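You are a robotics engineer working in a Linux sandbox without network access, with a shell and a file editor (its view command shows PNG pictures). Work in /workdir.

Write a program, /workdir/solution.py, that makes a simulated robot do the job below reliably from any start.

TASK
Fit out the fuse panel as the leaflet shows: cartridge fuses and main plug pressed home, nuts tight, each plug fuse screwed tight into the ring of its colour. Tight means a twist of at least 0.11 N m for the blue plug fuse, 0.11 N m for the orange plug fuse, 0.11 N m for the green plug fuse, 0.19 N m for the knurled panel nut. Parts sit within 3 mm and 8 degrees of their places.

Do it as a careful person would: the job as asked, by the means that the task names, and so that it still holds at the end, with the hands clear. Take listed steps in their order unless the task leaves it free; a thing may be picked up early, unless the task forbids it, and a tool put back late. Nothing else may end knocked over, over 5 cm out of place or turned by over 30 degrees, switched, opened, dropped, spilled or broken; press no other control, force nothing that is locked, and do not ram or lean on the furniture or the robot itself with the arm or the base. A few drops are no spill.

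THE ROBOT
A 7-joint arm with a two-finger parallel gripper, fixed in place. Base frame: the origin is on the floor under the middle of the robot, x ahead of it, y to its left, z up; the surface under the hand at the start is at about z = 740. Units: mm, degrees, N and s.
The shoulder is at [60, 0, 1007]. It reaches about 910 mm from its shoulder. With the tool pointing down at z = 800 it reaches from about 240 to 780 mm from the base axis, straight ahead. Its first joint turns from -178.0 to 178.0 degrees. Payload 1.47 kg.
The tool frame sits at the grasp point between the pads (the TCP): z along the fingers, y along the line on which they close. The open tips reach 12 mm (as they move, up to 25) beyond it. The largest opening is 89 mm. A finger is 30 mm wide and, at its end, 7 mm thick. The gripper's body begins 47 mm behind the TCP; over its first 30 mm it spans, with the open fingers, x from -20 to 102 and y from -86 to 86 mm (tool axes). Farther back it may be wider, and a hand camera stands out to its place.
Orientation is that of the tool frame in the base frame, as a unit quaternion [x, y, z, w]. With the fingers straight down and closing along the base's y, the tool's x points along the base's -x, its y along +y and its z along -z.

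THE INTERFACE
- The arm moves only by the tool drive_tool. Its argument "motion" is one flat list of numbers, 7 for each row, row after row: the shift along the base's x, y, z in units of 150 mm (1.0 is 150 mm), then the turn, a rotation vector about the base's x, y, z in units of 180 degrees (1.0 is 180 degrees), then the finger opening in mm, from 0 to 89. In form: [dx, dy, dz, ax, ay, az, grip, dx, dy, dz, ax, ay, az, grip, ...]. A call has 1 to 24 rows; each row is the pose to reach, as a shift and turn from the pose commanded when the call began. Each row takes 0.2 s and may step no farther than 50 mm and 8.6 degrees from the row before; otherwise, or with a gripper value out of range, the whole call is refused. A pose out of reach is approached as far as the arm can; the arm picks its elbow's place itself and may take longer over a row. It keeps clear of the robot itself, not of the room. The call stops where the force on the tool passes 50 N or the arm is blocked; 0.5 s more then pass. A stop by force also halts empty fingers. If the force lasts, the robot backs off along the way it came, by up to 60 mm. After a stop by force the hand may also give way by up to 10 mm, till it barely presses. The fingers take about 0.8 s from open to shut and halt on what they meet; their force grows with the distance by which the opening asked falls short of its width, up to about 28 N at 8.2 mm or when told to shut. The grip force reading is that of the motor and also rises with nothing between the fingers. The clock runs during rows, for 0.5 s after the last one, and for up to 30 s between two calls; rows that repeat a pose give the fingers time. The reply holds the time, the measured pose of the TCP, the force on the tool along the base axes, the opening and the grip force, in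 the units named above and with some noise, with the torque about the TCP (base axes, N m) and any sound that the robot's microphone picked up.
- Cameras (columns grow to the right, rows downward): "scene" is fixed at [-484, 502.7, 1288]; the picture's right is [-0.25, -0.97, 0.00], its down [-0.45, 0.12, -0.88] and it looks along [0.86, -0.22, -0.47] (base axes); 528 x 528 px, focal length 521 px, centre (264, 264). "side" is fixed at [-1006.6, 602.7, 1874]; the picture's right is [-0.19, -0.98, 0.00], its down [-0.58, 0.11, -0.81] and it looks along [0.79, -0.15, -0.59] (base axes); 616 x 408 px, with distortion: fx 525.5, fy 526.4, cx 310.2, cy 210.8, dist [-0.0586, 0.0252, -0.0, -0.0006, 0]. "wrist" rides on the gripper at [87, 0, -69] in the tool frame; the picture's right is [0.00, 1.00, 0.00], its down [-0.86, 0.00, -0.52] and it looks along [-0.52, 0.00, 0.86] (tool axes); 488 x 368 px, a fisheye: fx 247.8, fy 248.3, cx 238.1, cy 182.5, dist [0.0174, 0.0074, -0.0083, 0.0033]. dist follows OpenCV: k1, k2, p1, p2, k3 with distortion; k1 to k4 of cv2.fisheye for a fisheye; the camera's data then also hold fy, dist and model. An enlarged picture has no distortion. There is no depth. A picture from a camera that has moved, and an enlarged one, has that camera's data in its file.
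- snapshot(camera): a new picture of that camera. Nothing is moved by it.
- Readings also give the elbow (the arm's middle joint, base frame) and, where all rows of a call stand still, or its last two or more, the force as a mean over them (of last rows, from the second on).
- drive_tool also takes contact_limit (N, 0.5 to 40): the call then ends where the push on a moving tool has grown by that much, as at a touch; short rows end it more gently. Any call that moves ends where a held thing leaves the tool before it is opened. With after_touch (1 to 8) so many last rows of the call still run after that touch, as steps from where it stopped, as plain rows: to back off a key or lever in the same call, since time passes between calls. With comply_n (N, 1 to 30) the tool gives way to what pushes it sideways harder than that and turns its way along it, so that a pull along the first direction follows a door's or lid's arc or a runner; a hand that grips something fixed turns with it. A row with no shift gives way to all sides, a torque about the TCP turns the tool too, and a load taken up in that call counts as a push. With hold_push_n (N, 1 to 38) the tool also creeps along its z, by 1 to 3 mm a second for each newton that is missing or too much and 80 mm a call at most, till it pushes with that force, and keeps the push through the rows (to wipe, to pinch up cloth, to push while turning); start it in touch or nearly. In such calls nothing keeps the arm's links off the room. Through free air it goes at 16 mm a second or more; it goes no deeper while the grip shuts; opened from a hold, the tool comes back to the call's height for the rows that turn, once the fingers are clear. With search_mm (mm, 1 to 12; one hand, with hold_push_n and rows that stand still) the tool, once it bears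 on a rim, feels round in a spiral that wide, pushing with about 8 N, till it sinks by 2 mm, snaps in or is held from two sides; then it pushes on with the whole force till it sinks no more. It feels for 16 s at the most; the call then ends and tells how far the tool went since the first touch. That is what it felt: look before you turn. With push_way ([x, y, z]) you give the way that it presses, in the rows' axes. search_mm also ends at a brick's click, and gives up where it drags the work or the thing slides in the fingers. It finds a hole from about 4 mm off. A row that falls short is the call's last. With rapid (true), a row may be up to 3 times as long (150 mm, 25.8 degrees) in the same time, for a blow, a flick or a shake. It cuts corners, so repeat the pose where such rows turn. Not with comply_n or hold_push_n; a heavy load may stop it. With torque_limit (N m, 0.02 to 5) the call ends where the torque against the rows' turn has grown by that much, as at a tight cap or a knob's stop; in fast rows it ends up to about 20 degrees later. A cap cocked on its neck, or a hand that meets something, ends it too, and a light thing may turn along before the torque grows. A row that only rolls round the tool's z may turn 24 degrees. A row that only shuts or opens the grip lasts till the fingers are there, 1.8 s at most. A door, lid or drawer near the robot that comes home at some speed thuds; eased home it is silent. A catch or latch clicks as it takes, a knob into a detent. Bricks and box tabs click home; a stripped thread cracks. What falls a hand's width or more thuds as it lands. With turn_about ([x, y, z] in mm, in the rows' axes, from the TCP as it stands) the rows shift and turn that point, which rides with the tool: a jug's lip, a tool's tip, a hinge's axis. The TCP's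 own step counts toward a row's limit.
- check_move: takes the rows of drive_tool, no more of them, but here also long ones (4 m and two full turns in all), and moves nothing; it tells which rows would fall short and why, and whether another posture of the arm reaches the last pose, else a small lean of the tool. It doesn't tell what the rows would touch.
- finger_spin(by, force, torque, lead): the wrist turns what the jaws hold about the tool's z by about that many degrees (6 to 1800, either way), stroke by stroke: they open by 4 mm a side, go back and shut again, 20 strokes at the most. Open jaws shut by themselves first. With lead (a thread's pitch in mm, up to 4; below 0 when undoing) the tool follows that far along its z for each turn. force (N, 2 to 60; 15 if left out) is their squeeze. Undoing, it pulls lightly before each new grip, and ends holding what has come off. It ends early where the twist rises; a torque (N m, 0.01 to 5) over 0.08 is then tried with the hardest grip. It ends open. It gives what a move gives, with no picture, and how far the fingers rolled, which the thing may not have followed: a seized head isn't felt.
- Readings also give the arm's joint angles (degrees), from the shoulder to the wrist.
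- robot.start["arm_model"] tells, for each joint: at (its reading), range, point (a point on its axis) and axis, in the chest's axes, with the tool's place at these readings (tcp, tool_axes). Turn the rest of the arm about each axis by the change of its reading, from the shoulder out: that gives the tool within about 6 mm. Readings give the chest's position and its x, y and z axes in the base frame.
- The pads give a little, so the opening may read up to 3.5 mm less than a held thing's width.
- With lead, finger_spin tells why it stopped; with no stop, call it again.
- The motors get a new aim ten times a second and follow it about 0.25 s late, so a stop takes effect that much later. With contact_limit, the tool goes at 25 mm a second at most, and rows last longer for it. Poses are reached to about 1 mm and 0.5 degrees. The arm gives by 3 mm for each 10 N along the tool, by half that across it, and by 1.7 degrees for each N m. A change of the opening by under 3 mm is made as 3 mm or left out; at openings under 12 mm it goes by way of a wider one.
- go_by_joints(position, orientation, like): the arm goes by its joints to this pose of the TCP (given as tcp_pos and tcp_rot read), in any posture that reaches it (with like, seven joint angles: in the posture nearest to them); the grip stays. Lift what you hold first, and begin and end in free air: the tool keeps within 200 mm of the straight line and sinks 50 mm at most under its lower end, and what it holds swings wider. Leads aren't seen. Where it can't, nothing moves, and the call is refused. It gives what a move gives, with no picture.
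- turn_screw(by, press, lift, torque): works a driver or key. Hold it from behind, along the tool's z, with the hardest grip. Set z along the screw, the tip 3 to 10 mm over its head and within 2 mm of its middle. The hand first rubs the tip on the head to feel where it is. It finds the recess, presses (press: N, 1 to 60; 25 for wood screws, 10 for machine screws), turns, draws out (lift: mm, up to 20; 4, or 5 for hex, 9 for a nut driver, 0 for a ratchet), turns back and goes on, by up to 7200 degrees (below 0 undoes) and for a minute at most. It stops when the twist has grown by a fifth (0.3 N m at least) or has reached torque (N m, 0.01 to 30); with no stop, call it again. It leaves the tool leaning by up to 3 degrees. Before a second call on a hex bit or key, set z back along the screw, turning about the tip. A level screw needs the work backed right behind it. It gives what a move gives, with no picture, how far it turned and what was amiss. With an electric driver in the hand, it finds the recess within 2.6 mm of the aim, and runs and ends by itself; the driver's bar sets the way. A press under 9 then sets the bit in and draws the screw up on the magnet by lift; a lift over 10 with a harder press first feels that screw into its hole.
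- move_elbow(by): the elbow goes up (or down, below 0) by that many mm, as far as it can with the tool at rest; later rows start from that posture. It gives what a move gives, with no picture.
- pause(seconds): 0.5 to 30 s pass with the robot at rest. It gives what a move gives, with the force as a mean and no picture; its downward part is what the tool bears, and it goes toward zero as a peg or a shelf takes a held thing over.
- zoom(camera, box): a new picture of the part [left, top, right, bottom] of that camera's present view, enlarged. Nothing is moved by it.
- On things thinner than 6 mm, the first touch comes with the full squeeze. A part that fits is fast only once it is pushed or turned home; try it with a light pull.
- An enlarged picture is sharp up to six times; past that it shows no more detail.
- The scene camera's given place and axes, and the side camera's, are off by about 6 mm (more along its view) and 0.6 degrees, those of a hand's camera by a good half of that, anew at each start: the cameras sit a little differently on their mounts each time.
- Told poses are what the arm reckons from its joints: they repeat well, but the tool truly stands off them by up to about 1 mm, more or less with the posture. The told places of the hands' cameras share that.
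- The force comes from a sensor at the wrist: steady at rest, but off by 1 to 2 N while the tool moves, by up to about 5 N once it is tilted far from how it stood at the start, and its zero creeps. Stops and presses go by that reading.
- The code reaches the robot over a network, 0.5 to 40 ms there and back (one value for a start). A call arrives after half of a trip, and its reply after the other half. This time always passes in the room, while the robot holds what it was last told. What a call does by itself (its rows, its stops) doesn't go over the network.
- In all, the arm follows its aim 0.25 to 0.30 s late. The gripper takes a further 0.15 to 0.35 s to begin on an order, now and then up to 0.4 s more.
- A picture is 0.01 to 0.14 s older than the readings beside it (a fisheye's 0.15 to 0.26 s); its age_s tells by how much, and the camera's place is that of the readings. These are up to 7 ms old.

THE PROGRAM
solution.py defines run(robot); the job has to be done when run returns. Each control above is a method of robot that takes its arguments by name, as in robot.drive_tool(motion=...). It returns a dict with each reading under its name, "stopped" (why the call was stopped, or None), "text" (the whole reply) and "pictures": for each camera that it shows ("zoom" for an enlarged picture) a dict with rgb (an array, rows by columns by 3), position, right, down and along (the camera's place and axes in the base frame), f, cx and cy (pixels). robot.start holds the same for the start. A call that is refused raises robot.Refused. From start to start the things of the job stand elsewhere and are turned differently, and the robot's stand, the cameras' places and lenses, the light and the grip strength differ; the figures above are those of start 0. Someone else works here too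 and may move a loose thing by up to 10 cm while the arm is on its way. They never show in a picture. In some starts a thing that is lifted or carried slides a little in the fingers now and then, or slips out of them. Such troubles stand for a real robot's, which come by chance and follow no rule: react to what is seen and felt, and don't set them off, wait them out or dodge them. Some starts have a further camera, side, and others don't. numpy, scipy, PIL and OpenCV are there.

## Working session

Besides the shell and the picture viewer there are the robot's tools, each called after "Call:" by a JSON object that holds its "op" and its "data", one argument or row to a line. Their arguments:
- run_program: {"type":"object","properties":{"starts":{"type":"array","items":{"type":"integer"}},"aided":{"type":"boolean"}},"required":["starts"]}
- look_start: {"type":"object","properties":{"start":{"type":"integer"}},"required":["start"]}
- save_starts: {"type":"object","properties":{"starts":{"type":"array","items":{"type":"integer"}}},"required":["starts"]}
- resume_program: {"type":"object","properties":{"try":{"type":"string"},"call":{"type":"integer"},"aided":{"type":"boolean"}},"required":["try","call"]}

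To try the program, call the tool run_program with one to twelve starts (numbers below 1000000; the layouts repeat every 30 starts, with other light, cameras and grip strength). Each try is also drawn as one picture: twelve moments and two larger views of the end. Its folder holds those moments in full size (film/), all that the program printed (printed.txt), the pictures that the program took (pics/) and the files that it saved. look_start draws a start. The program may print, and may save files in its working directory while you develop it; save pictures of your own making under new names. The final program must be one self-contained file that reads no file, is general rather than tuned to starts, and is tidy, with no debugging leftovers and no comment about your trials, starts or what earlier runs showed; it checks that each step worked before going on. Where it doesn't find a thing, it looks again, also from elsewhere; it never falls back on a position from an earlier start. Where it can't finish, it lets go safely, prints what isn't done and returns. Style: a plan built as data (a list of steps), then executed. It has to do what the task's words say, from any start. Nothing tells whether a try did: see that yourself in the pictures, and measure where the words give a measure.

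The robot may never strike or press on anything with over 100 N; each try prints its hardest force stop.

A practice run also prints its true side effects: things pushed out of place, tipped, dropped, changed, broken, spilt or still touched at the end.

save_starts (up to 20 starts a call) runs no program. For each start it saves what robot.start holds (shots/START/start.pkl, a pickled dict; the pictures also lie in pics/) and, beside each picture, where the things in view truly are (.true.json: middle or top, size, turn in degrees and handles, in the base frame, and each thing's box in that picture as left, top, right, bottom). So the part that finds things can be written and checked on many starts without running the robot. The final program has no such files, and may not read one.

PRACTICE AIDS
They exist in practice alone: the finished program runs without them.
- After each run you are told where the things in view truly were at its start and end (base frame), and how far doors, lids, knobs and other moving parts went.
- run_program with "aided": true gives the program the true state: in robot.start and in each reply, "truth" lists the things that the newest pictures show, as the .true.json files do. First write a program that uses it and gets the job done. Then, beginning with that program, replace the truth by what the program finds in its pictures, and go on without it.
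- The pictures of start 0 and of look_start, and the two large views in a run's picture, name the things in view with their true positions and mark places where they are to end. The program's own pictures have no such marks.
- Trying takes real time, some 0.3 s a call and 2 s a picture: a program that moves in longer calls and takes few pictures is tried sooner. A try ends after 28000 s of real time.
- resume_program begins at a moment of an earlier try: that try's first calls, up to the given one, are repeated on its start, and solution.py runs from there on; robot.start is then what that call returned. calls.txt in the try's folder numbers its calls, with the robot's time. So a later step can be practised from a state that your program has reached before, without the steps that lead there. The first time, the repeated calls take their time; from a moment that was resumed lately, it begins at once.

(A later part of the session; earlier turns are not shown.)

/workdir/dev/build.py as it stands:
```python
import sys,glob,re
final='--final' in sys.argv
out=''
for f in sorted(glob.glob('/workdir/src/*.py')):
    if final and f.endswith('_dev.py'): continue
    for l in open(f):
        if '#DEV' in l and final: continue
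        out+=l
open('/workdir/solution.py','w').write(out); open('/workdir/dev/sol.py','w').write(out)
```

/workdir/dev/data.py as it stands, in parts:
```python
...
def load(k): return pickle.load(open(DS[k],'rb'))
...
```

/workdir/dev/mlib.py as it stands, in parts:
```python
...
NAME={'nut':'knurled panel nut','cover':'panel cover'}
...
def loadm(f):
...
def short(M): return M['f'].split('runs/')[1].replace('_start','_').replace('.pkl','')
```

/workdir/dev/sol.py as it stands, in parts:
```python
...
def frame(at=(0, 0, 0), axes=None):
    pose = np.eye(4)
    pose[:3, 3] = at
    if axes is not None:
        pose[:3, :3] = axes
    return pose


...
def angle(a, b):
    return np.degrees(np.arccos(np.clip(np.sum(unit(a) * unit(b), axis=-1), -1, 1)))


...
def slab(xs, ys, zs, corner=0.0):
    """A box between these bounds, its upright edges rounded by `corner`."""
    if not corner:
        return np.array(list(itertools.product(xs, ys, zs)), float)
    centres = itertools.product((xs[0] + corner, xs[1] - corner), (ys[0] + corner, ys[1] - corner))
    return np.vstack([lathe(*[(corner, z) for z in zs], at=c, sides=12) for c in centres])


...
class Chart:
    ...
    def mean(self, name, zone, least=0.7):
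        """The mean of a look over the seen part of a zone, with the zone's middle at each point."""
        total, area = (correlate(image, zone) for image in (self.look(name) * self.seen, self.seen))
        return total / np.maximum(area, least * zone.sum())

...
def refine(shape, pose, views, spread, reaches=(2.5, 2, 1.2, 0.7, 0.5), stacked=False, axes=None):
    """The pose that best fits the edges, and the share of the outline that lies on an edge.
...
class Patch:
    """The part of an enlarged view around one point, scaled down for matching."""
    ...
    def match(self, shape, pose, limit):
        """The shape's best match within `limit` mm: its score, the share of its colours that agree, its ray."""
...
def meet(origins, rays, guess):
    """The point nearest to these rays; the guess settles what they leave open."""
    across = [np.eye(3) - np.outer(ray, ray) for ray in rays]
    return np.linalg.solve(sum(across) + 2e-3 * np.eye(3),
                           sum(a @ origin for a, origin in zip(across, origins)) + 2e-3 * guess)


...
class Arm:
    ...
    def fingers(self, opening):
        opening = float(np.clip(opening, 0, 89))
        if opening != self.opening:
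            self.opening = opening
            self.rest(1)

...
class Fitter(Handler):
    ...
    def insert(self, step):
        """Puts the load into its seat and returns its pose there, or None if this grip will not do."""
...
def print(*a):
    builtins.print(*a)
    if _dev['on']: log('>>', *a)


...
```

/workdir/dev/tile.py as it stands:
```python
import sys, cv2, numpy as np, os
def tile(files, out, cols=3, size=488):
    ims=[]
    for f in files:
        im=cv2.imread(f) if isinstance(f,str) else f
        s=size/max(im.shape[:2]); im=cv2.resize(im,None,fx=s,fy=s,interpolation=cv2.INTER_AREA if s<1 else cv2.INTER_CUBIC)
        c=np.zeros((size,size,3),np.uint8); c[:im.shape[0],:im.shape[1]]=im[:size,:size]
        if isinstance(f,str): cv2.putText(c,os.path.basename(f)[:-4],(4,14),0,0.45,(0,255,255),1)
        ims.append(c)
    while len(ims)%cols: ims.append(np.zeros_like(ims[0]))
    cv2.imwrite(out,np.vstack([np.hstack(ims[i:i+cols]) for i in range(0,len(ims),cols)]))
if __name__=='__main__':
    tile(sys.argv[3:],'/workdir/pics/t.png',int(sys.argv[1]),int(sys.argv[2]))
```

View /workdir/pics/t.png

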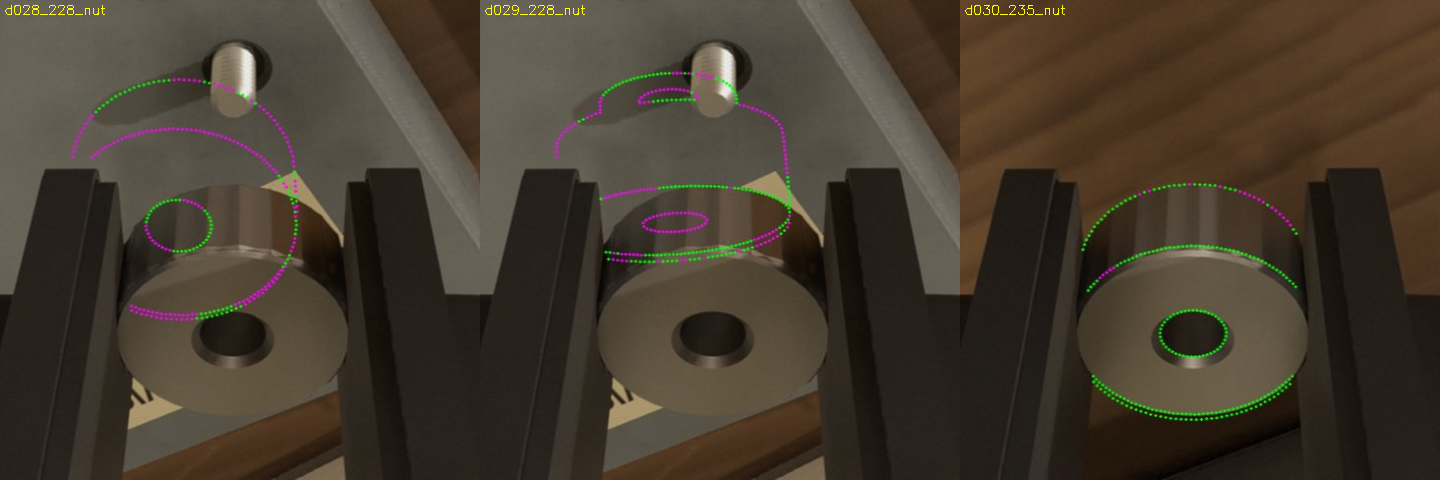

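```bash
cd /workdir; cat src/c_vision.py
```

```text
# ---------------------------------------------------------------- vision
# A look rates each pixel from 0 to 1 by its log colour, taken relative to the bench's wood:
# u is red over green, v is blue over green, l is brightness.

def plainness(u, v):
    return ramp(v - u, 0.2, 0.36) * ramp(v - u, 0.95, 0.75) * ramp(u + v, -0.45, -0.25)


LOOKS = {
    'blue': lambda u, v, l: ramp(v - u, 0.8, 1.05),
    'green': lambda u, v, l: ramp(-u - v / 2, 0.4, 0.6) * ramp(v, 0.3, 0.1),
    'orange': lambda u, v, l: ramp(u, 0.15, 0.27) * ramp(v, -0.2, -0.35),
    'red': lambda u, v, l: ramp(u, 0.22, 0.4) * ramp(v, -0.22, -0.08),
    'copper': lambda u, v, l: ramp(u, 0.12, 0.25) * ramp(v, 0.05, -0.08),
    'brass': lambda u, v, l: ramp(v + 1.3 * u, -0.18, -0.35) * ramp(np.abs(u), 0.33, 0.2),
    'grey': lambda u, v, l: plainness(u, v),
    'steel': lambda u, v, l: plainness(u, v) * ramp(l, -0.55, -0.15),
    'polish': lambda u, v, l: plainness(u, v) * ramp(l, -0.35, 0.15),
    'black': lambda u, v, l: ramp(v - u - l / 4, 0.2, 0.36) * ramp(l, -0.05, -0.4),
    'label': lambda u, v, l: ramp(v - u, 0.1, 0.25) * ramp(v - u, 0.95, 0.75) * ramp(u, -0.6, -0.45),
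    'light': lambda u, v, l: ramp(v - u, 0.1, 0.25) * ramp(l, 0.1, 0.45),
    'dark': lambda u, v, l: ramp(l, 0.1, -0.35),
    'wood': lambda u, v, l: ramp(np.abs(v - u + 0.05), 0.4, 0.25) * ramp(np.abs(v + 1.3 * u), 0.3, 0.2),
    'pine': lambda u, v, l: ramp(v - u, 0.25, 0.1) * ramp(l, -0.25, 0.15),
    'navy': lambda u, v, l: ramp(v - u, 0.6, 0.85),
    'foreign': lambda *colour: 1 - np.maximum(LOOKS['wood'](*colour), LOOKS['pine'](*colour)),
    'ruddy': lambda u, v, l: ramp(u, 0.12, 0.25) * ramp(v + u, -0.1, 0.05),
    'shine': lambda u, v, l: plainness(u, v) * ramp(l - v + u, -0.8, 0.8),
    'pale': lambda u, v, l: ramp(l + v - u, -1, 2),
    'ring': lambda *colour: np.max([LOOKS[name](*colour) for name in COLOURS], axis=0),
}
COLOURS = ('blue', 'orange', 'green')
SHADES = {'light': 1, 'dark': -1}
FAINT = {'steel': 0.6, 'polish': 1.0, 'pine': 0.5, 'black': 0.3}


def log_colour(rgb):
    return np.log(np.asarray(rgb, np.float32) + 6)


class Eye:
    """What is known of one camera: the error of its told place and how wood looks to it."""

    def __init__(self, picture):
        self.fix = np.eye(4)
        self.learn_wood(picture['rgb'].reshape(-1, 3))

    def learn_wood(self, pixels):
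        colour = log_colour(pixels)
        self.wood = log_colour((100, 72, 46))
        for radius in (0.2, 0.15, 0.12):
            off = colour - self.wood
            woody = (np.hypot(off[:, 0] - off[:, 1], off[:, 2] - off[:, 1]) < radius) & (np.abs(off[:, 1]) < 0.6)
            if woody.any():
                self.wood = np.median(colour[woody], axis=0)


class View:
    """One picture; `cover` holds the solids that hide parts of it."""

    def __init__(self, picture, eye, cover=()):
        self.picture, self.eye, self.cover = picture, eye, list(cover)
        self.size = picture['rgb'].shape[:2]
        self.focal = np.array([picture['f'], picture.get('fy', picture['f'])])
        self.centre = np.array([picture['cx'], picture['cy']]) - 0.5
        self.fisheye = picture.get('model') == 'fisheye'
        axes = np.array([picture['right'], picture['down'], picture['along']]).T
        self.told = frame(picture['position'], Rotation.from_matrix(axes).as_matrix())
        self.smooth = cv2.GaussianBlur(picture['rgb'].astype(np.float32), (0, 0), 0.8)
        self.maps = {}

    @property
    def pose(self):
        return self.told @ self.eye.fix

    def project(self, points, told=False):
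        local = carry(inverse(self.told if told else self.pose), points)
        flat, depth = local[..., :2], local[..., 2:]
        if not self.fisheye:
            return flat / np.maximum(depth, 1.0) * self.focal + self.centre
        off = np.arctan2(np.linalg.norm(flat, axis=-1, keepdims=True), depth)
        bent = off * np.polyval([*self.picture['dist'][::-1], 1], np.minimum(off, 1.3) ** 2)
        return unit(flat) * bent * self.focal + self.centre

    def ray(self, pixel):
        return unit(self.pose[:3, :3] @ np.r_[(pixel - self.centre) / self.focal, 1])

    def pixels_per_mm(self, point):
        return self.focal[0] / np.linalg.norm(point - self.pose[:3, 3])

    def look(self, name):
        if name not in self.maps:
            colour = log_colour(self.smooth) - self.eye.wood
            red, green, blue = np.moveaxis(colour, 2, 0)
            self.maps[name] = LOOKS[name](red - green, blue - green, colour.mean(2)).astype(np.float32)
        return self.maps[name]

    def seen(self):
        """1 where the picture shows the room, 0 where it is hidden or blank."""
        hidden = (paint([self.project(solid) for solid in self.cover], self.size) > 0).astype(np.uint8)
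        if self.fisheye:
            rows, columns = np.indices(self.size)
            hidden[np.hypot(columns - self.centre[0], rows - self.centre[1]) > 1.02 * self.focal[0]] = 1
        return 1 - cv2.dilate(hidden, np.ones((7, 7), np.uint8)).astype(np.float32)


class Chart:
    """Several views laid out on one level plane, as if seen from straight above."""

    def __init__(self, views, plane, half, step):
        self.views, self.plane, self.step = views, plane, step
        xs, ys = np.meshgrid(*[np.arange(-h, h + step / 2, step) for h in half])
        self.points = carry(plane, np.dstack([xs, ys, 0 * xs]))
        self.sources = [view.project(self.points).astype(np.float32) for view in views]
        self.weights = [self.lay(view.seen(), source) * unit(view.pose[:3, 3] - self.points)[..., 2] ** 2
                        for view, source in zip(views, self.sources)]
        self.seen, self.maps = (sum(self.weights) > 0.02).astype(np.float32), {}

    @staticmethod
    def lay(image, source):
        return cv2.remap(image, source, None, cv2.INTER_LINEAR)

    def look(self, name):
        if name not in self.maps:
            total = sum(self.lay(view.look(name), source) * weight
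                        for view, source, weight in zip(self.views, self.sources, self.weights))
            self.maps[name] = (total / (sum(self.weights) + 1e-6)).astype(np.float32)
        return self.maps[name]

    def mean(self, name, zone, least=0.7):
        """The mean of a look over the seen part of a zone, with the zone's middle at each point."""
        total, area = (correlate(image, zone) for image in (self.look(name) * self.seen, self.seen))
        return total / np.maximum(area, least * zone.sum())

    def scores(self, shape, heading):
        """From 0 to 1 at each point: how well each of the shape's looks stands out where it should."""
        outlines = [carry(spin(z=heading), points)[:, :2] / self.step for _, points in shape]
        reach = int(np.abs(np.vstack(outlines)).max() + 2)
        labels = paint([outline + reach for outline in outlines], (2 * reach + 1,) * 2)
        contrasts = []
        for name in {look for look, _ in shape if look}:
            own = pieces_of(shape, name)[labels]
            contrasts.append(self.mean(name, own) - self.mean(name, (labels > 0) & ~own))
        return np.exp(np.mean(np.log(np.clip(contrasts, 0.02, 1)), axis=0))

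    def blobs(self, marks):
        """Where round patches, each of a look and radius, stand out on all sides: (contrast, point)."""
        contrasts = []
        for name, radius in marks:
            outer = int((1.4 * radius + 10) / self.step)
            xs, ys = np.meshgrid(*[np.arange(-outer, outer + 1) * self.step] * 2)
            distance = np.hypot(xs, ys)
            ring = (distance > 1.4 * radius + 2) & (distance <= outer * self.step)
            around = np.max([self.mean(name, ring & (side >= 0), 0.05) for side in (xs, -xs, ys, -ys)], axis=0)
            contrasts.append(self.mean(name, distance <= radius) - around)
        contrast = np.exp(np.mean(np.log(np.clip(contrasts, 0.005, 1)), axis=0))
        peaks = (contrast == cv2.dilate(contrast, np.ones((int(44 / self.step),) * 2, np.uint8))) & (contrast > 0.07)
        return list(zip(contrast[peaks], self.points[peaks]))


def best_match(charts, shape, headings):
    """The best score of a shape in charts of one plane, and its pose there."""
    found = []
    for heading in headings:
        score = np.mean([chart.scores(shape, heading) for chart in charts], axis=0)
        at = np.unravel_index(np.argmax(score), score.shape)
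        found.append((score[at], frame(charts[0].points[at], charts[0].plane[:3, :3]) @ spin(z=heading)))
    return max(found, key=lambda entry: entry[0])


def pieces_of(shape, name):
    return np.array([False] + [look == name for look, _ in shape])


def paint(outlines, size):
    """A picture of piece numbers, from 1 on, with later pieces over earlier ones."""
    labels = np.zeros(size, np.uint8)
    for number, outline in enumerate(outlines, 1):
        hull = cv2.convexHull(np.round(np.clip(outline, -2e4, 2e4) * 16).astype(np.int32))
        cv2.fillConvexPoly(labels, hull, number, shift=4)
    return labels


def stencils(shape, labels, border):
    """For each look, +1 where the shape shows it and less than 0 in a border round the shape."""
    square = np.ones((2 * border + 1,) * 2, np.uint8)
    around = (cv2.dilate(labels, square) > 0) & (labels == 0)
    rim = cv2.dilate(around.astype(np.uint8), np.ones((5, 5), np.uint8)) > 0
    for name in {look for look, _ in shape if look}:
        own = pieces_of(shape, name)[labels]
        beside = cv2.dilate((own & rim).astype(np.uint8), square) > 0
        yield name, own.astype(np.float32) - 0.5 * (around & beside).astype(np.float32)


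def ordered(shape, pose, view, stacked):
    """The pieces of a stack along its own z, far ones first."""
    if not stacked:
        return shape
    level = carry(inverse(pose), view.pose[:3, 3])[2]
    return sorted(shape, key=lambda piece: -abs(level - piece[1][:, 2].mean()) - (piece[0] != 'dark') * 3)


def sample(image, pixels):
    return map_coordinates(image, [pixels[..., 1], pixels[..., 0]], order=1)


def outline_points(view, shape, pose):
    """Points along the visible outline of each piece, with their outward normals in the picture."""
    outlines = [view.project(carry(pose, points)) for _, points in shape]
    labels, seen = paint(outlines, view.size), view.seen()
    for number, ((look, points), outline) in enumerate(zip(shape, outlines), 1):
        if look is None:
            continue
        hull = cv2.convexHull(outline.astype(np.float32), returnPoints=False)[:, 0]
        loop = np.r_[hull, hull[0]]
        run = np.r_[0, np.cumsum(np.linalg.norm(np.diff(outline[loop], axis=0), axis=1))]
        steps = np.linspace(0, run[-1], int(np.clip(run[-1] / 4, 12, 150)), endpoint=False)
        model, ahead = (np.stack([np.interp(steps + d, run, points[loop, k]) for k in range(3)], 1)
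                        for d in (0.1, 0.2))
        pixels = view.project(carry(pose, model))
        normals = unit(view.project(carry(pose, ahead)) - pixels)[:, ::-1] * (1, -1)
        inside = np.all((pixels > 5) & (pixels < np.array(view.size[::-1]) - 6), axis=1)
        model, pixels, normals = model[inside], pixels[inside], normals[inside]
        inner, outer = (labels[tuple(np.round(pixels + d * normals).astype(int).T[::-1])] for d in (-1.5, 2.5))
        alike = pieces_of(shape, look) & (look not in SHADES)
        keep = (inner == number) & (outer < number) & ~alike[outer] & (sample(seen, pixels) > 0.99)
        if keep.any():
            yield look, model[keep], pixels[keep], normals[keep]


def edge_marks(view, shape, pose, reach):
    """Pairs the shape's outline with the picture's edges that lie within `reach` mm of it."""
    span = max(1.5, reach * view.pixels_per_mm(pose[:3, 3]))
    offsets = np.arange(-np.ceil(span) - 3, np.ceil(span) + 3.1, 0.5)
    rows = [np.zeros((0, 8))]
    for look, model, pixels, normals in outline_points(view, shape, pose):
        line = pixels[:, None] + normals[:, None] * offsets[:, None]
        colour = np.sqrt(np.stack([sample(view.smooth[..., k], line) for k in range(3)], -1) + 6)
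        drop = (colour[:, 4:-6] - colour[:, 6:-4])
        if look in SHADES:
            strength = SHADES[look] * drop.sum(2) / np.sqrt(3)
        else:
            member = sample(view.look(look), line)
            gate = np.maximum(ramp(member[:, :-10] - member[:, 10:], 0.1, 0.5), FAINT.get(look, 0))
            strength = np.linalg.norm(drop, axis=2) * gate
        peak = np.argmax(strength[:, 1:-1], axis=1) + 1
        before, top, after = (strength[np.arange(len(peak)), peak + k] for k in (-1, 0, 1))
        offset = offsets[5 + peak] + 0.25 * (before - after) / np.minimum(before - 2 * top + after, -1e-6)
        weight = ramp(top, 0.12, 0.4) * (top >= np.maximum(before, after))
        offset = np.where(weight > 0, offset, 0)
        rows.append(np.c_[model, pixels + normals * offset[:, None], normals, weight])
    return np.vstack(rows)


def misses(view, pose, marks):
    return np.sum((view.project(carry(pose, marks[:, :3])) - marks[:, 3:5]) * marks[:, 5:7], axis=1)


def adjust(shape, place, views, spread, reaches, stacked=False):
    """Finds the values x, each within about its spread, for which place(x) fits the views' edges."""
    x, spread = np.zeros(len(spread)), np.array(spread, float)
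    for reach in reaches:
        pose = place(x)
        marks = [edge_marks(view, ordered(shape, pose, view, stacked), pose, reach) for view in views]
        trust = np.concatenate([m[:, 7] for m in marks])
        slack = np.concatenate([np.full(len(m), max(0.5, reach * view.pixels_per_mm(pose[:3, 3]) / 3))
                                for view, m in zip(views, marks)])

        def errors(values):
            trial = place(values)
            return np.concatenate([misses(view, trial, m) for view, m in zip(views, marks)]) / slack

        slope = np.stack([errors(x + 0.01 * step) for step in np.eye(len(x))], 1)
        error = errors(x)
        slope = (slope - error[:, None]) / 0.01
        change = np.zeros(len(x))
        for _ in range(4):
            weight = trust / (1 + (error + slope @ change) ** 2) / 4
            normal = slope.T @ (slope * weight[:, None]) + np.diag(spread ** -2)
            change = -np.linalg.solve(normal, slope.T @ (weight * error) + x / spread ** 2)
        x = x + change
    hits = (trust > 0.2) & (np.abs(error + slope @ change) < 2)
    return place(x), hits.mean() if len(hits) >= 20 else 0.0


def refine(shape, pose, views, spread, reaches=(2.5, 2, 1.2, 0.7, 0.5), stacked=False, axes=None):
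    """The pose that best fits the edges, and the share of the outline that lies on an edge.

    The spread is that of a shift and a turn in `axes` (the base's if left out). In a single view a small
    part may also seem 2 % larger or smaller than it is, so that its size says little of its distance.
    """
    pivot = frame(pose[:3, 3], None if axes is None else axes[:3, :3])

    def place(x):
        return pivot @ nudge(x[:6]) @ inverse(pivot) @ pose @ frame(axes=np.eye(3) * (1 + x[6] / 100))

    found, fit = adjust(shape, place, views, (*spread, 2 if stacked and len(views) == 1 else 0.001), reaches, stacked)
    return frame(found[:3, 3], unit(found[:3, :3])), fit


def calibrate(eye, shape, pose, views):
    """Corrects the hand camera's told place so that a known shape fits all views at once."""
    def place(x):
        eye.fix = nudge(x[6:])
        return pose @ nudge(x[:6])

    spread = (15, 15, 0.15, 0.05, 0.05, 5, 5, 5, 6, 0.5, 0.5, 0.5)
    return adjust(shape, place, views, spread, (9, 7, 5, 3, 2, 1.2, 0.8, 0.8))


def grain(image, faint):
    """The direction of the edge at each pixel, as the cosine and sine of twice its angle; 0 where there is none."""
    across, down = (np.atleast_3d(cv2.Sobel(image, cv2.CV_32F, *order)) / 8 for order in ((1, 0), (0, 1)))
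    total = np.sum(across ** 2 + down ** 2, axis=2) + faint ** 2
    return np.sum(across ** 2 - down ** 2, axis=2) / total, np.sum(2 * across * down, axis=2) / total


def correlate(image, stencil):
    return cv2.filter2D(image, -1, stencil.astype(np.float32), borderType=cv2.BORDER_CONSTANT)


class Patch:
    """The part of an enlarged view around one point, scaled down for matching."""

    RESOLUTION, HALF = 1.3, 70

    def __init__(self, view, point):
        self.view, self.scale = view, self.RESOLUTION / view.pixels_per_mm(point)
        self.offset = self.HALF - view.project(point) * self.scale
        self.seen, self.maps = self.lay(view.seen()), {}
        inner = cv2.erode(self.seen, np.ones((3, 3)))
        self.grain = [part * inner for part in grain(self.lay(np.sqrt(view.smooth + 6)), 0.3)]

    def lay(self, image):
        soft = cv2.GaussianBlur(image, (0, 0), 0.4 / self.scale)
        return cv2.warpAffine(soft, np.c_[np.eye(2) * self.scale, self.offset], (2 * self.HALF + 1,) * 2)

    def look(self, name):
        if name not in self.maps:
            self.maps[name] = (2 * self.lay(self.view.look(name)) - 1) * self.seen
        return self.maps[name]

    def match(self, shape, pose, limit):
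        """The shape's best match within `limit` mm: its score, the share of its colours that agree, its ray."""
        shape = ordered(shape, pose, self.view, True)
        middle = self.view.project(pose[:3, 3])
        outlines = [(self.view.project(carry(pose, points)) - middle) * self.scale for _, points in shape]
        reach = int(np.abs(np.vstack(outlines)).max() + 4)
        labels = paint([outline + reach for outline in outlines], (2 * reach + 1,) * 2)
        colours = area = 0
        for name, stencil in stencils(shape, labels, 2):
            colours = colours + correlate(self.look(name), stencil)
            area = area + correlate(self.seen, np.abs(stencil))
        drawing = np.dstack([labels == number for number in range(len(shape) + 1)]).astype(np.float32)
        lines = grain(cv2.GaussianBlur(drawing, (0, 0), 0.7), 0.3)
        score = colours + 3 * sum(correlate(seen, drawn) for seen, drawn in zip(self.grain, lines))
        rows, columns = np.indices(score.shape)
        x, y = middle * self.scale + self.offset
        score[np.hypot(columns - x, rows - y) > max(0.75, limit * self.RESOLUTION)] = -1e9
        at = np.unravel_index(np.argmax(score), score.shape)
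        return score[at], colours[at] / max(area[at], 100), self.view.ray((at[::-1] - self.offset) / self.scale)


def meet(origins, rays, guess):
    """The point nearest to these rays; the guess settles what they leave open."""
    across = [np.eye(3) - np.outer(ray, ray) for ray in rays]
    return np.linalg.solve(sum(across) + 2e-3 * np.eye(3),
                           sum(a @ origin for a, origin in zip(across, origins)) + 2e-3 * guess)


def recognise(shape, guesses, views, limit, spread=(5, 5, 5, 12, 12, 12), axes=None):
    """The pose of a small part within `limit` mm of one of the guesses, and how well it matches, up to 1."""
    point = guesses[0][:3, 3]
    patches = [Patch(view, point) for view in views]
    origins = [view.pose[:3, 3] for view in views]
    rough = []
    for guess in guesses:
        scores, _, rays = zip(*[patch.match(shape, guess, limit) for patch in patches])
        rough.append((sum(scores), frame(meet(origins, rays, point), guess[:3, :3])))
    fine = []
    for pose in guesses[:1] + [pose for _, pose in sorted(rough, key=lambda entry: -entry[0])[:4]]:
        pose, fit = refine(shape, pose, views, spread, (3, 2.5, 2, 1.2, 0.7, 0.5), True, axes)
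        scores, shares, _ = zip(*[patch.match(shape, pose, 0.8) for patch in patches])
        colours = np.mean(shares) + 1.5 * max(0, fit - 0.5)  # a good outline makes up for colours lost in glare
        fine.append((max(sum(scores), 1) * fit, pose, fit * ramp(colours, -0.05, 0.2)))
    return max(fine, key=lambda entry: entry[0])[1:]
```

```bash
cd /workdir/dev; cat mlib.py h3.py h4.py; cat > h8.py <<'EOF'
from mlib import *
for f in sys.argv[1:]:
    M=loadm(f); shape,guesses,views,limit,spread,axes=(M[k] for k in ('shape','guesses','views','limit','spread','axes'))
    point=guesses[0][:3,3]; patches=[S.Patch(v,point) for v in views]; origins=[v.pose[:3,3] for v in views]; rough=[]
    for g in guesses:
        scores,_,rays=zip(*[p.match(shape,g,limit) for p in patches]); rough.append((sum(scores),S.frame(S.meet(origins,rays,point),g[:3,:3])))
    for pose in guesses[:1]+[p for _,p in sorted(rough,key=lambda e:-e[0])[:4]]:
        pose,fit=S.refine(shape,pose,views,spread,(3,2.5,2,1.2,.7,.5),True,axes)
        sc,sh,_=zip(*[p.match(shape,pose,.8) for p in patches])
        print(f[-8:],'score %.0f fit %.2f share %.2f'%(sum(sc),fit,np.mean(sh)),pose[:3,3]-point)
EOF
python3 h8.py ../runs/020_start49/m028.pkl ../runs/020_start49/m029.pkl ../runs/020_start49/m030.pkl
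```

```text
from data import *
NAME={'nut':'knurled panel nut','cover':'panel cover'}
KINDS={k.name:k for k in S.KINDS+[S.PANEL_COVER]}
def loadm(f):
    M=pickle.load(open(f,'rb'))
    pics=[({**p,'rgb':cv2.imdecode(p['rgb'],1)},c) for p,c in M['views']]
    eye=S.Eye(pics[0][0]); eye.fix=M['fix']; eye.wood=M['wood']
    M['views']=[S.View(p,eye,c) for p,c in pics]; M['K']=KINDS[M['kind']]; M['f']=f
    M['ctx']='hand' if M['axes'] is not None else 'hover' if M['spread'][2]==0.25 else 'inspect' if M['limit']==9 else 'examine'
    T=[t for t in M['truth'] if t['name']==NAME.get(M['kind'],M['kind'])]
    g=M['guesses'][0][:3,3]
    M['true']=min(T,key=lambda t:np.linalg.norm(g-t['centre'])) if T else None
    if M['true'] and np.linalg.norm(g-M['true']['centre'])>30: M['true']=None
    return M
def cases(kind,ctx=None,runs='*'):
    for f in sorted(glob.glob(f'/workdir/runs/{runs}/m*.pkl')):
        M=pickle.load(open(f,'rb'))
        if kind not in M['kind']: continue
        M=loadm(f)
        if ctx is None or M['ctx'] in ctx: yield M
def short(M): return M['f'].split('runs/')[1].replace('_start','_').replace('.pkl','')
from mlib import *
import sys
from multiprocessing import Pool
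def rec(shape, guesses, views, limit, spread, axes):
    point = guesses[0][:3, 3]
    patches = [S.Patch(view, point) for view in views]
    origins = [view.pose[:3, 3] for view in views]
    rough = []
    for guess in guesses:
        scores, _, rays = zip(*[patch.match(shape, guess, limit) for patch in patches])
        rough.append((sum(scores), S.frame(S.meet(origins, rays, point), guess[:3, :3])))
    fine = []
    for pose in guesses[:1] + [pose for _, pose in sorted(rough, key=lambda entry: -entry[0])[:4]]:
        pose, fit = S.refine(shape, pose, views, spread, (3, 2.5, 2, 1.2, 0.7, 0.5), True, axes)
        scores, shares, _ = zip(*[patch.match(shape, pose, 0.8) for patch in patches])
        fine.append((max(sum(scores), 1) * fit, pose, fit , np.mean(shares)))
    return max(fine, key=lambda entry: entry[0])[1:]
def one(f):
    cv2.setNumThreads(1)
    M=loadm(f)
    if M['kind']=='cover': return None
    shape=M['shape']
    if len(shape)==len(M['K'].shape): shape=M['K'].shape
    else: shape=M['K'].shape[-len(shape):]
    pose,fit,share=rec(shape,M['guesses'],M['views'],M['limit'],M['spread'],M['axes'])
    T=[t for t in M['truth'] if t['name']==NAME.get(M['kind'],M['kind'])]
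    err=min([np.linalg.norm(pose[:3,3]-t['centre']) for t in T],default=99)
    return short(M),M['kind'].split()[-1] if 'plug fuse' not in M['kind'] else 'pfuse',M['ctx'],len(M['views']),fit,float(share),err,len(M['guesses'])
if __name__=='__main__':
    fs=sorted(glob.glob('/workdir/runs/01[345]*/m*.pkl'))
    with Pool(2) as p: R=[r for r in p.map(one,fs,8) if r]
    pickle.dump(R,open(sys.argv[1],'wb')); print(len(R))
import pickle,sys,numpy as np
R=pickle.load(open(sys.argv[1],'rb'))
np.set_printoptions(precision=2,suppress=True,linewidth=200)
for k in ('fuse','nut','pfuse','plug'):
    for c in ('examine','hover','hand','inspect'):
        P=np.array([r[4:6] for r in R if r[1]==k and r[2]==c and r[6]<4.5])
        if len(P): print(k,c,len(P),'fit',np.percentile(P[:,0],[0,5,50]),'share',np.percentile(P[:,1],[0,5,50]))
    N=sorted([r for r in R if r[1]==k and r[6]>=4.5],key=lambda r:-r[4])
    print('  neg',len(N),[(r[0][2:].replace('/m',':'),r[2][:2],r[3],round(float(r[4]),2),round(r[5],2),int(r[6])) for r in N[:9]])
m028.pkl score 85 fit 0.79 share -0.28 [0.02 0.2  0.14]
m028.pkl score 312 fit 0.22 share 0.23 [-6.31 -7.17 -6.76]
m029.pkl score 82 fit 0.79 share -0.28 [0.13 0.24 0.03]
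m029.pkl score 266 fit 0.39 share 0.27 [-5.64 -6.55 -6.96]
m029.pkl score 336 fit 0.32 share 0.31 [-8.97 -6.73 -7.64]
m029.pkl score 305 fit 0.26 share 0.30 [-9.12 -2.36 -8.5 ]
m029.pkl score 312 fit 0.24 share 0.22 [-7.35 -7.52 -5.37]
m030.pkl score 177 fit 0.77 share -0.22 [0.02 0.31 0.19]
m030.pkl score 177 fit 0.77 share -0.22 [0.02 0.31 0.19]
```

```bash
cd /workdir/dev; cat > h9.py <<'EOF'
from mlib import *
from multiprocessing import Pool
def one(f):
    cv2.setNumThreads(1)
    M=loadm(f)
    if M['kind']=='cover' or not M['truth']: return None
    shape=M['K'].shape[-len(M['shape']):]
    guesses,views,limit,spread,axes=(M[k] for k in ('guesses','views','limit','spread','axes'))
    T=[t for t in M['truth'] if t['name']==NAME.get(M['kind'],M['kind'])]
    point=guesses[0][:3,3]; patches=[S.Patch(v,point) for v in views]; origins=[v.pose[:3,3] for v in views]; rough=[]; C=[]
    for g in guesses:
        scores,_,rays=zip(*[p.match(shape,g,limit) for p in patches]); rough.append((sum(scores),S.frame(S.meet(origins,rays,point),g[:3,:3])))
    for pose in guesses[:1]+[p for _,p in sorted(rough,key=lambda e:-e[0])[:4]]:
        pose,fit=S.refine(shape,pose,views,spread,(3,2.5,2,1.2,.7,.5),True,axes)
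        sc,sh,_=zip(*[p.match(shape,pose,.8) for p in patches])
        C.append((sum(sc),fit,np.mean(sh),min([np.linalg.norm(pose[:3,3]-t['centre']) for t in T],default=99),S.angle(pose[:3,2],S.UP)))
    return short(M),M['kind'].split()[-1] if 'plug fuse' not in M['kind'] else 'pfuse',M['ctx'],len(views),np.array(C)
if __name__=='__main__':
    fs=sorted(glob.glob('/workdir/runs/01[34589]*/m*.pkl')+glob.glob('/workdir/runs/020*/m*.pkl'))
    with Pool(2) as p: R=[r for r in p.map(one,fs,8) if r]
    pickle.dump(R,open(sys.argv[1],'wb')); print(len(R))
EOF
cd ..; python3 dev/build.py; cd dev; time python3 h9.py /tmp/C0.pkl
```

```text
1757
real	5m36.891s
user	10m43.398s
sys	0m16.976s
```

```bash
cd /workdir/dev; cat > h10.py <<'EOF'
import pickle,numpy as np
R=pickle.load(open('/tmp/C0.pkl','rb'))
def ramp(x,a,b): return np.clip((x-a)/(b-a),0,1)
def qual(c): return c[1]*ramp(c[2]+1.5*max(0,c[1]-.5),-.05,.2)
rules={'cur':lambda C:np.maximum(C[:,0],1)*C[:,1]}
for p in (1,2,3):
  for K in (0,100,300): rules[f'p{p}K{K}']=lambda C,p=p,K=K:np.maximum(C[:,0]+K,1)*C[:,1]**p
base=None
for n,r in rules.items():
    ch=[x[4][np.argmax(r(x[4]))] for x in R]
    bad=[(x[0][1:],x[1],x[2][:2],round(c[3],1),round(x[4][:,3].min(),1),round(qual(c),2)) for x,c in zip(R,ch) if c[3]>x[4][:,3].min()+2.5 and x[4][:,3].min()<3.5]
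    fp=[round(qual(c),2) for x,c in zip(R,ch) if x[4][:,3].min()>6 and qual(c)>.3]
    print(n,len(bad),'fp',sorted(fp)[::-1][:8],len(fp), 'mean err %.3f'%np.mean([min(c[3],4) for x,c in zip(R,ch) if x[4][:,3].min()<3.5]))
    if n in('cur','p2K100','p3K100'): print('   ',[tuple(map(str,b)) for b in bad])
EOF
python3 h10.py | sed 's/np.float64//g; s/[()]//g' | tr -d "'"
```

```text
cur 11 fp [0.93, 0.92, 0.86, 0.83, 0.78, 0.76, 0.71, 0.71] 24 mean err 1.183
    [13_6/m085, plug, ex, 20.0, 3.3, 0.28, 13_7/m062, pfuse, ex, 8.8, 3.1, 0.0, 13_7/m078, pfuse, ha, 6.8, 1.8, 0.58, 13_9/m075, plug, ex, 6.3, 1.0, 0.0, 13_9/m081, plug, ex, 19.9, 1.8, 0.36, 13_9/m093, plug, ex, 6.9, 1.2, 0.44, 15_16/m049, nut, ha, 3.6, 0.6, 0.65, 20_40/m013, fuse, ex, 5.9, 3.0, 0.46, 20_40/m073, fuse, ex, 5.7, 2.9, 0.5, 20_49/m028, nut, ha, 11.8, 0.5, 0.22, 20_49/m029, nut, ha, 13.6, 0.4, 0.32]
p1K0 11 fp [0.93, 0.92, 0.86, 0.83, 0.78, 0.76, 0.71, 0.71] 24 mean err 1.183
p1K100 9 fp [0.93, 0.92, 0.86, 0.83, 0.78, 0.76, 0.71, 0.71] 24 mean err 1.178
p1K300 8 fp [0.93, 0.92, 0.89, 0.86, 0.78, 0.76, 0.71, 0.71] 24 mean err 1.176
p2K0 9 fp [0.93, 0.92, 0.89, 0.86, 0.78, 0.76, 0.71, 0.71] 24 mean err 1.178
p2K100 9 fp [0.93, 0.92, 0.89, 0.86, 0.78, 0.76, 0.71, 0.71] 24 mean err 1.178
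    [13_6/m085, plug, ex, 20.0, 3.3, 0.28, 13_7/m062, pfuse, ex, 8.8, 3.1, 0.0, 13_7/m078, pfuse, ha, 6.8, 1.8, 0.58, 13_9/m075, plug, ex, 6.3, 1.0, 0.0, 13_9/m081, plug, ex, 19.9, 1.8, 0.36, 13_9/m093, plug, ex, 6.9, 1.2, 0.44, 15_16/m049, nut, ha, 3.6, 0.6, 0.65, 20_40/m013, fuse, ex, 5.9, 3.0, 0.46, 20_40/m073, fuse, ex, 5.7, 2.9, 0.5]
p2K300 8 fp [0.93, 0.92, 0.89, 0.86, 0.78, 0.76, 0.71, 0.71] 25 mean err 1.176
p3K0 9 fp [0.93, 0.92, 0.89, 0.86, 0.78, 0.76, 0.71, 0.71] 25 mean err 1.178
p3K100 9 fp [0.93, 0.92, 0.89, 0.86, 0.78, 0.76, 0.71, 0.71] 25 mean err 1.178
    [13_6/m085, plug, ex, 20.0, 3.3, 0.28, 13_7/m062, pfuse, ex, 8.8, 3.1, 0.0, 13_7/m078, pfuse, ha, 6.8, 1.8, 0.58, 13_9/m075, plug, ex, 6.3, 1.0, 0.0, 13_9/m081, plug, ex, 19.9, 1.8, 0.36, 13_9/m093, plug, ex, 6.9, 1.2, 0.44, 15_16/m049, nut, ha, 3.6, 0.6, 0.65, 20_40/m013, fuse, ex, 5.9, 3.0, 0.46, 20_40/m073, fuse, ex, 5.7, 2.9, 0.5]
p3K300 8 fp [0.93, 0.92, 0.89, 0.86, 0.78, 0.76, 0.71, 0.71] 25 mean err 1.176
```

```bash
cd /workdir/dev; cat >> h10.py <<'EOF'
r=rules['p2K300']
print('FP',[(x[0][1:],x[1],x[2][:2],x[3],round(float(qual(c)),2),int(c[3])) for x in R for c in [x[4][np.argmax(r(x[4]))]] if x[4][:,3].min()>6 and qual(c)>.3])
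print('LOW',[(x[0][1:],x[1],x[2][:2],x[3],round(float(qual(c)),2),round(float(c[3]),1)) for x in R for c in [x[4][np.argmax(r(x[4]))]] if c[3]<3 and qual(c)<.5])
EOF
python3 h10.py | tail -2 | tr -d "'"
```

```text
FP [(13_7/m081, pfuse, ha, 1, 0.55, 7), (14_11/m033, nut, ex, 1, 0.71, 7), (14_11/m034, nut, ex, 1, 0.71, 7), (14_11/m069, pfuse, ex, 1, 0.78, 7), (15_16/m065, nut, ex, 1, 0.44, 251), (15_16/m066, nut, ex, 1, 0.57, 254), (15_16/m080, nut, ex, 1, 0.55, 210), (15_16/m092, nut, ex, 1, 0.31, 356), (15_16/m103, nut, ex, 1, 0.57, 255), (15_16/m104, nut, ex, 1, 0.56, 259), (15_16/m108, nut, ex, 1, 0.49, 180), (15_16/m120, nut, ex, 1, 0.36, 459), (15_17/m046, nut, ex, 1, 0.36, 461), (15_17/m054, nut, ex, 1, 0.47, 62), (15_17/m057, nut, ex, 1, 0.76, 245), (15_17/m073, nut, ex, 1, 0.64, 240), (15_17/m087, nut, ex, 1, 0.34, 355), (15_17/m091, nut, ex, 1, 0.31, 314), (18_34/m038, fuse, ex, 1, 0.33, 42), (18_34/m039, fuse, ex, 1, 0.62, 17), (18_34/m042, fuse, ex, 1, 0.71, 13), (20_40/m025, fuse, ex, 1, 0.86, 18), (20_40/m028, fuse, ex, 1, 0.92, 8), (20_40/m061, fuse, ex, 1, 0.89, 19), (20_40/m064, fuse, ex, 1, 0.93, 9)]
LOW [(13_6/m091, plug, ex, 1, 0.48, 2.3), (13_6/m096, plug, ha, 1, 0.49, 1.7), (13_6/m097, plug, ha, 1, 0.49, 1.8), (13_7/m073, pfuse, ha, 1, 0.46, 1.3), (13_9/m075, plug, ex, 1, 0.0, 1.0), (14_4/m068, pfuse, in, 2, 0.45, 2.0), (18_34/m035, fuse, ex, 2, 0.49, 0.7), (18_34/m036, fuse, ex, 2, 0.49, 0.7)]
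```

```bash
cd /workdir; cat > /tmp/e1.py <<'EOF'
import sys; sys.path.insert(0,'/workdir/dev'); from ed import sub
sub('c', "fine.append((max(sum(scores), 1) * fit, pose,", "fine.append((max(sum(scores) + 300, 1) * fit ** 2, pose,")
sub('b', '''    pad = np.vstack([slab((-15, 15), (inner, inner + 7), (tip,)),
                     slab((-15, 15), (inner, inner + 11), (tip - 38,))])
''', '''    end = slab((-15, 15), (inner, inner + 7), (tip, tip - 8))
    blade = slab((-15, 15), (inner, inner + 13.5), (tip - 8, tip - 38))
''', "for solid in (pad, link) for side", "for solid in (end, blade, link) for side",
"for solid in fingers[:2]]", "for solid in fingers[:4]]", "fingers[2:] + HAND", "fingers[4:] + HAND")
sub('g', "return (pose if fit > 0.45 else None), views", "return (pose if fit > 0.55 else None), views")
EOF
cd dev; for s in 0 5 11; do python3 mock.py $s say 2>&1 | grep -E "^grip|not done|robot" | cut -c1-100 > /tmp/m_old$s; done; cd ..; python3 /tmp/e1.py; python3 dev/build.py; cd dev; cat mock.py | tail -22; head -12 /tmp/m_old0
```

```text
        c=[p for p in R.parts if p[0] is kind and apart(p[1],guesses[0])<limit+8]
        return (min(c,key=lambda p:apart(p[1],guesses[0]))[1].copy(),.9) if c else (guesses[0],0)
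    S.measure=meas; S.Bench.follow_panel=lambda self,*a: self.panel
    S.Bench.search_panel=lambda self,*a: setattr(self,'panel',R.panel)
    def calib(eye,*a): eye.fix=cal[k][0]; return R.panel,.9
    S.calibrate=calib; S.prepare=lambda f,st: st; S.Fitter.ATTEMPTS=1
    def sweep(self):
        SWEEP(self); return [mk(v[1],v[2],self.camera.eye) for v in D['views'][:3]]
    S.Handler.sweep=sweep
    def spot(self,views):
        SPOT(self,views)
        if R.extra: self.forget(R.extra[0].point); self.sightings+=R.extra
    S.Bench.spot_parts=spot
    def ring(self,step):
        self.look_at((self.bench.panel@step.seat)[:3,3],45); return dict(zip(SOCKETS,['blue','orange','green','blue']))[tuple(step.seat[:2,3])]
    S.Fitter.ring_colour=ring
    S.Eye.learn_wood=(lambda f:lambda self,px: f(self,px))(LW)
    t0=time.time(); S.run(R); builtins.print('start',k,'robot',round(R.t),'calls',R.calls,'pics',R.pics,'cpu',round(time.time()-t0))
SPOT=S.Bench.spot_parts; SWEEP=S.Handler.sweep; LW=S.Eye.learn_wood
if __name__=='__main__':
    for k in sys.argv[1:]:
        if k!='-v': go(int(k))
start 0 robot 878 calls 459 pics 92 cpu 26
```

```bash
cd /workdir/dev; grep -n "say" mock.py; python3 mock.py -v 0 5 11 2>&1 | grep -E "^grip|not done|robot|cannot|no grip" | cut -c1-72 | awk '{printf "%s | ", ($1=="grip"? $3" "$5" w"$7" g"$9" p"$11 : $0"\n")}'
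```

```text
5:S._dev['say']='-v' in sys.argv
19.78 -4.32 w13.70 g16 p90.00 | 5.15 -4.23 w13.70 g16 p90.00 | 1.94 0.00 w10.00 g16 p0.00 | -13.55 -13.56 w23.70 g16 p0.00 | -11.48 -13.20 w23.70 g16 p0.00 | 16.59 -7.45 w32.90 g16 p20.00 | -1.31 -12.66 w32.90 g16 p0.00 | 7.70 -7.31 w32.90 g16 p10.00 | -12.64 -12.80 w32.90 g16 p0.00 | 1.62 0.00 w11.80 g16 p0.00 | start 0 robot 878 calls 459 pics 92 cpu 27
 | 
```

```bash
cd /workdir/dev; python3 mock.py 5 2>&1 | tail -3; cat data.py | head -20; ls ../runs | grep -E "^01[01]|^009" | tr '\n' ' '
```

```text
    def load(k): return pickle.load(open(DS[k],'rb'))
                                         ~~^^^
KeyError: 5
import pickle,glob,numpy as np
from scipy.spatial.transform import Rotation as Rot
fs=sorted(glob.glob('/workdir/runs/009*/data.pkl')+glob.glob('/workdir/runs/010*/data.pkl'),key=lambda f:int(f.split('start')[1].split('/')[0]))
DS={int(f.split('start')[1].split('/')[0]):f for f in fs}
def load(k): return pickle.load(open(DS[k],'rb'))
def th(D,name): return [t for t in D['truth'] if t['name']==name]
import cv2, sys, time
sys.path.insert(0,'/workdir/dev')
import sol as S
from tile import tile
np.set_printoptions(precision=2,suppress=True,linewidth=200)
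def toolof(r): return S.frame(r['tcp_pos'],Rot.from_quat(r['tcp_rot']).as_matrix())
def mk(r,p,eye):
    T=toolof(r); return S.View(p,eye,[S.carry(T,s) for s in S.finger_solids(r['width'])+[S.PALM]])
def truepose(t,z=None):
    c=np.array(t['centre'],float)
    if z is not None: c[2]=z
    return S.shift(*c)@S.spin(z=t.get('yaw',0))
def overlay(view,shape,pose,z=2,stacked=False,reach=1.,im=None,crop=None):
    if im is None: im=cv2.resize(view.picture['rgb'][:,:,::-1],None,fx=z,fy=z,interpolation=cv2.INTER_CUBIC)
009_start1 009_start4 009_start6 009_start7 010_start0 010_start10 010_start11 010_start12 010_start13 010_start14 010_start15 010_start16 010_start17 010_start2 010_start8 010_start9 011_start0 011_start11 011_start6 011_start7 
```

```bash
cd /workdir/dev; cat > mk.sh <<'EOF'
#!/bin/bash
python3 mock.py -v "$@" 2>&1 | grep -E "^grip|not done|robot|cannot|no grip|Error|^rest" | cut -c1-72 | awk '{printf "%s|", ($1=="grip"? int($3)","int($5)",g"$9",p"int($11) : $0"\n")}'
EOF
(bash mk.sh 1 4 6 7 8 9 2 > /tmp/a.txt &  bash mk.sh 10 11 12 13 14 15 16 17 > /tmp/b.txt; wait); cat /tmp/a.txt /tmp/b.txt
```

```text
19,-4,g16,p90|5,-4,g16,p90|1,0,g16,p0|48,0,g16,p20|-12,-13,g16,p0|6,-10,g16,p10|16,-8,g16,p20|4,-12,g16,p0|-13,-13,g16,p0|34,4,g16,p20|start 1 robot 880 calls 459 pics 92 cpu 26
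|19,-4,g16,p90|4,-4,g16,p90|2,0,g16,p0|-13,-13,g16,p0|-13,-13,g16,p0|7,-8,g16,p10|9,-9,g16,p10|-12,-12,g16,p0|-13,-13,g16,p0|25,2,g16,p10|start 4 robot 864 calls 452 pics 92 cpu 26
|18,-5,g16,p90|1,-5,g16,p90|18,0,g16,p0|-11,-13,g16,p0|-11,-13,g16,p0|-9,-13,g16,p0|12,-10,g16,p10|-13,-13,g16,p0|-12,-12,g16,p0|390,302,g16,p130|rest 125 40.81
|rest 125 31.66
|239,171,g16,p80|rest 38 19.10
|rest 38 14.05
|56,10,g16,p30|start 6 robot 930 calls 478 pics 100 cpu 28
|18,-5,g16,p90|3,-5,g16,p90|1,0,g16,p0|20,-7,g16,p10|108,-5,g16,p30|-8,-8,g16,p0|30,4,g16,p30|371,305,g16,p90|rest 80 36.37
|rest 80 23.24
|37,1,g16,p40|-13,-13,g16,p0|2,0,g16,p0|start 7 robot 930 calls 484 pics 96 cpu 32
|4,-4,g16,p90|4,-4,g16,p90|1,0,g16,p0|-11,-13,g16,p0|-1,-13,g16,p0|-13,-13,g16,p0|12,-9,g16,p10|6,-7,g16,p10|-3,-13,g16,p0|2,0,g16,p0|start 8 robot 868 calls 451 pics 92 cpu 34
|20,-3,g16,p90|3,-3,g16,p90|9,0,g16,p0|6,-13,g16,p0|-3,-12,g16,p0|-9,-13,g16,p0|6,-13,g16,p0|-10,-11,g16,p0|-5,-13,g16,p0|400,306,g16,p120|rest 125 41.22
|rest 125 35.00
|240,171,g16,p80|rest 38 28.42
|rest 38 20.60
|57,10,g16,p30|start 9 robot 930 calls 484 pics 100 cpu 36
|19,-4,g16,p90|4,-4,g16,p90|2,0,g16,p0|-8,-13,g16,p0|-13,-13,g16,p0|8,-10,g16,p10|13,-9,g16,p10|-12,-12,g16,p0|-6,-13,g16,p0|27,4,g16,p20|start 2 robot 865 calls 453 pics 92 cpu 35
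|19,-4,g16,p90|4,-4,g16,p90|15,0,g16,p0|-13,-13,g16,p0|19,-13,g16,p0|8,-10,g16,p10|4,-10,g16,p10|17,-7,g16,p20|-13,-13,g16,p0|20,2,g16,p10|start 10 robot 883 calls 466 pics 92 cpu 26
|46,19,g16,p90|3,-4,g16,p90|5,3,g16,p0|-1,-2,g16,p0|-1,-4,g16,p0|10,10,g16,p0|10,-3,g16,p10|46,5,g16,p40|-13,-13,g16,p0|71,9,g16,p30|start 11 robot 858 calls 450 pics 92 cpu 26
|5,-3,g16,p90|4,-3,g16,p90|13,0,g16,p0|-12,-12,g16,p0|-10,-12,g16,p0|7,-10,g16,p10|-12,-13,g16,p0|-11,-11,g16,p0|17,-7,g16,p20|14,0,g16,p0|start 12 robot 873 calls 452 pics 92 cpu 26
|19,-4,g16,p90|5,-4,g16,p90|1,0,g16,p0|-13,-13,g16,p0|-13,-13,g16,p0|23,-7,g16,p20|-12,-13,g16,p0|-12,-12,g16,p0|-12,-12,g16,p0|2,0,g16,p0|start 13 robot 850 calls 444 pics 92 cpu 29
|20,-3,g16,p90|5,-3,g16,p90|12,0,g16,p0|-12,-12,g16,p0|-8,-12,g16,p0|0,-13,g16,p0|12,-7,g16,p20|-11,-11,g16,p0|8,-10,g16,p10|1,0,g16,p0|start 14 robot 860 calls 451 pics 92 cpu 34
|21,-2,g16,p90|4,-3,g16,p90|1,0,g16,p0|-12,-13,g16,p0|13,-13,g16,p0|8,-9,g16,p10|-13,-13,g16,p0|-8,-11,g16,p0|-13,-13,g16,p0|2,0,g16,p0|start 15 robot 863 calls 451 pics 92 cpu 34
|18,-5,g16,p90|3,-5,g16,p90|1,0,g16,p0|-12,-13,g16,p0|-11,-13,g16,p0|-12,-13,g16,p0|-5,-13,g16,p0|7,-13,g16,p0|13,-10,g16,p10|2,0,g16,p0|start 16 robot 860 calls 446 pics 92 cpu 34
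|18,-5,g16,p90|2,-5,g16,p90|1,0,g16,p0|-12,-13,g16,p0|-13,-13,g16,p0|8,-9,g16,p10|-9,-13,g16,p0|36,3,g16,p40|-13,-13,g16,p0|9,0,g16,p0|start 17 robot 867 calls 452 pics 92 cpu 32
|
```

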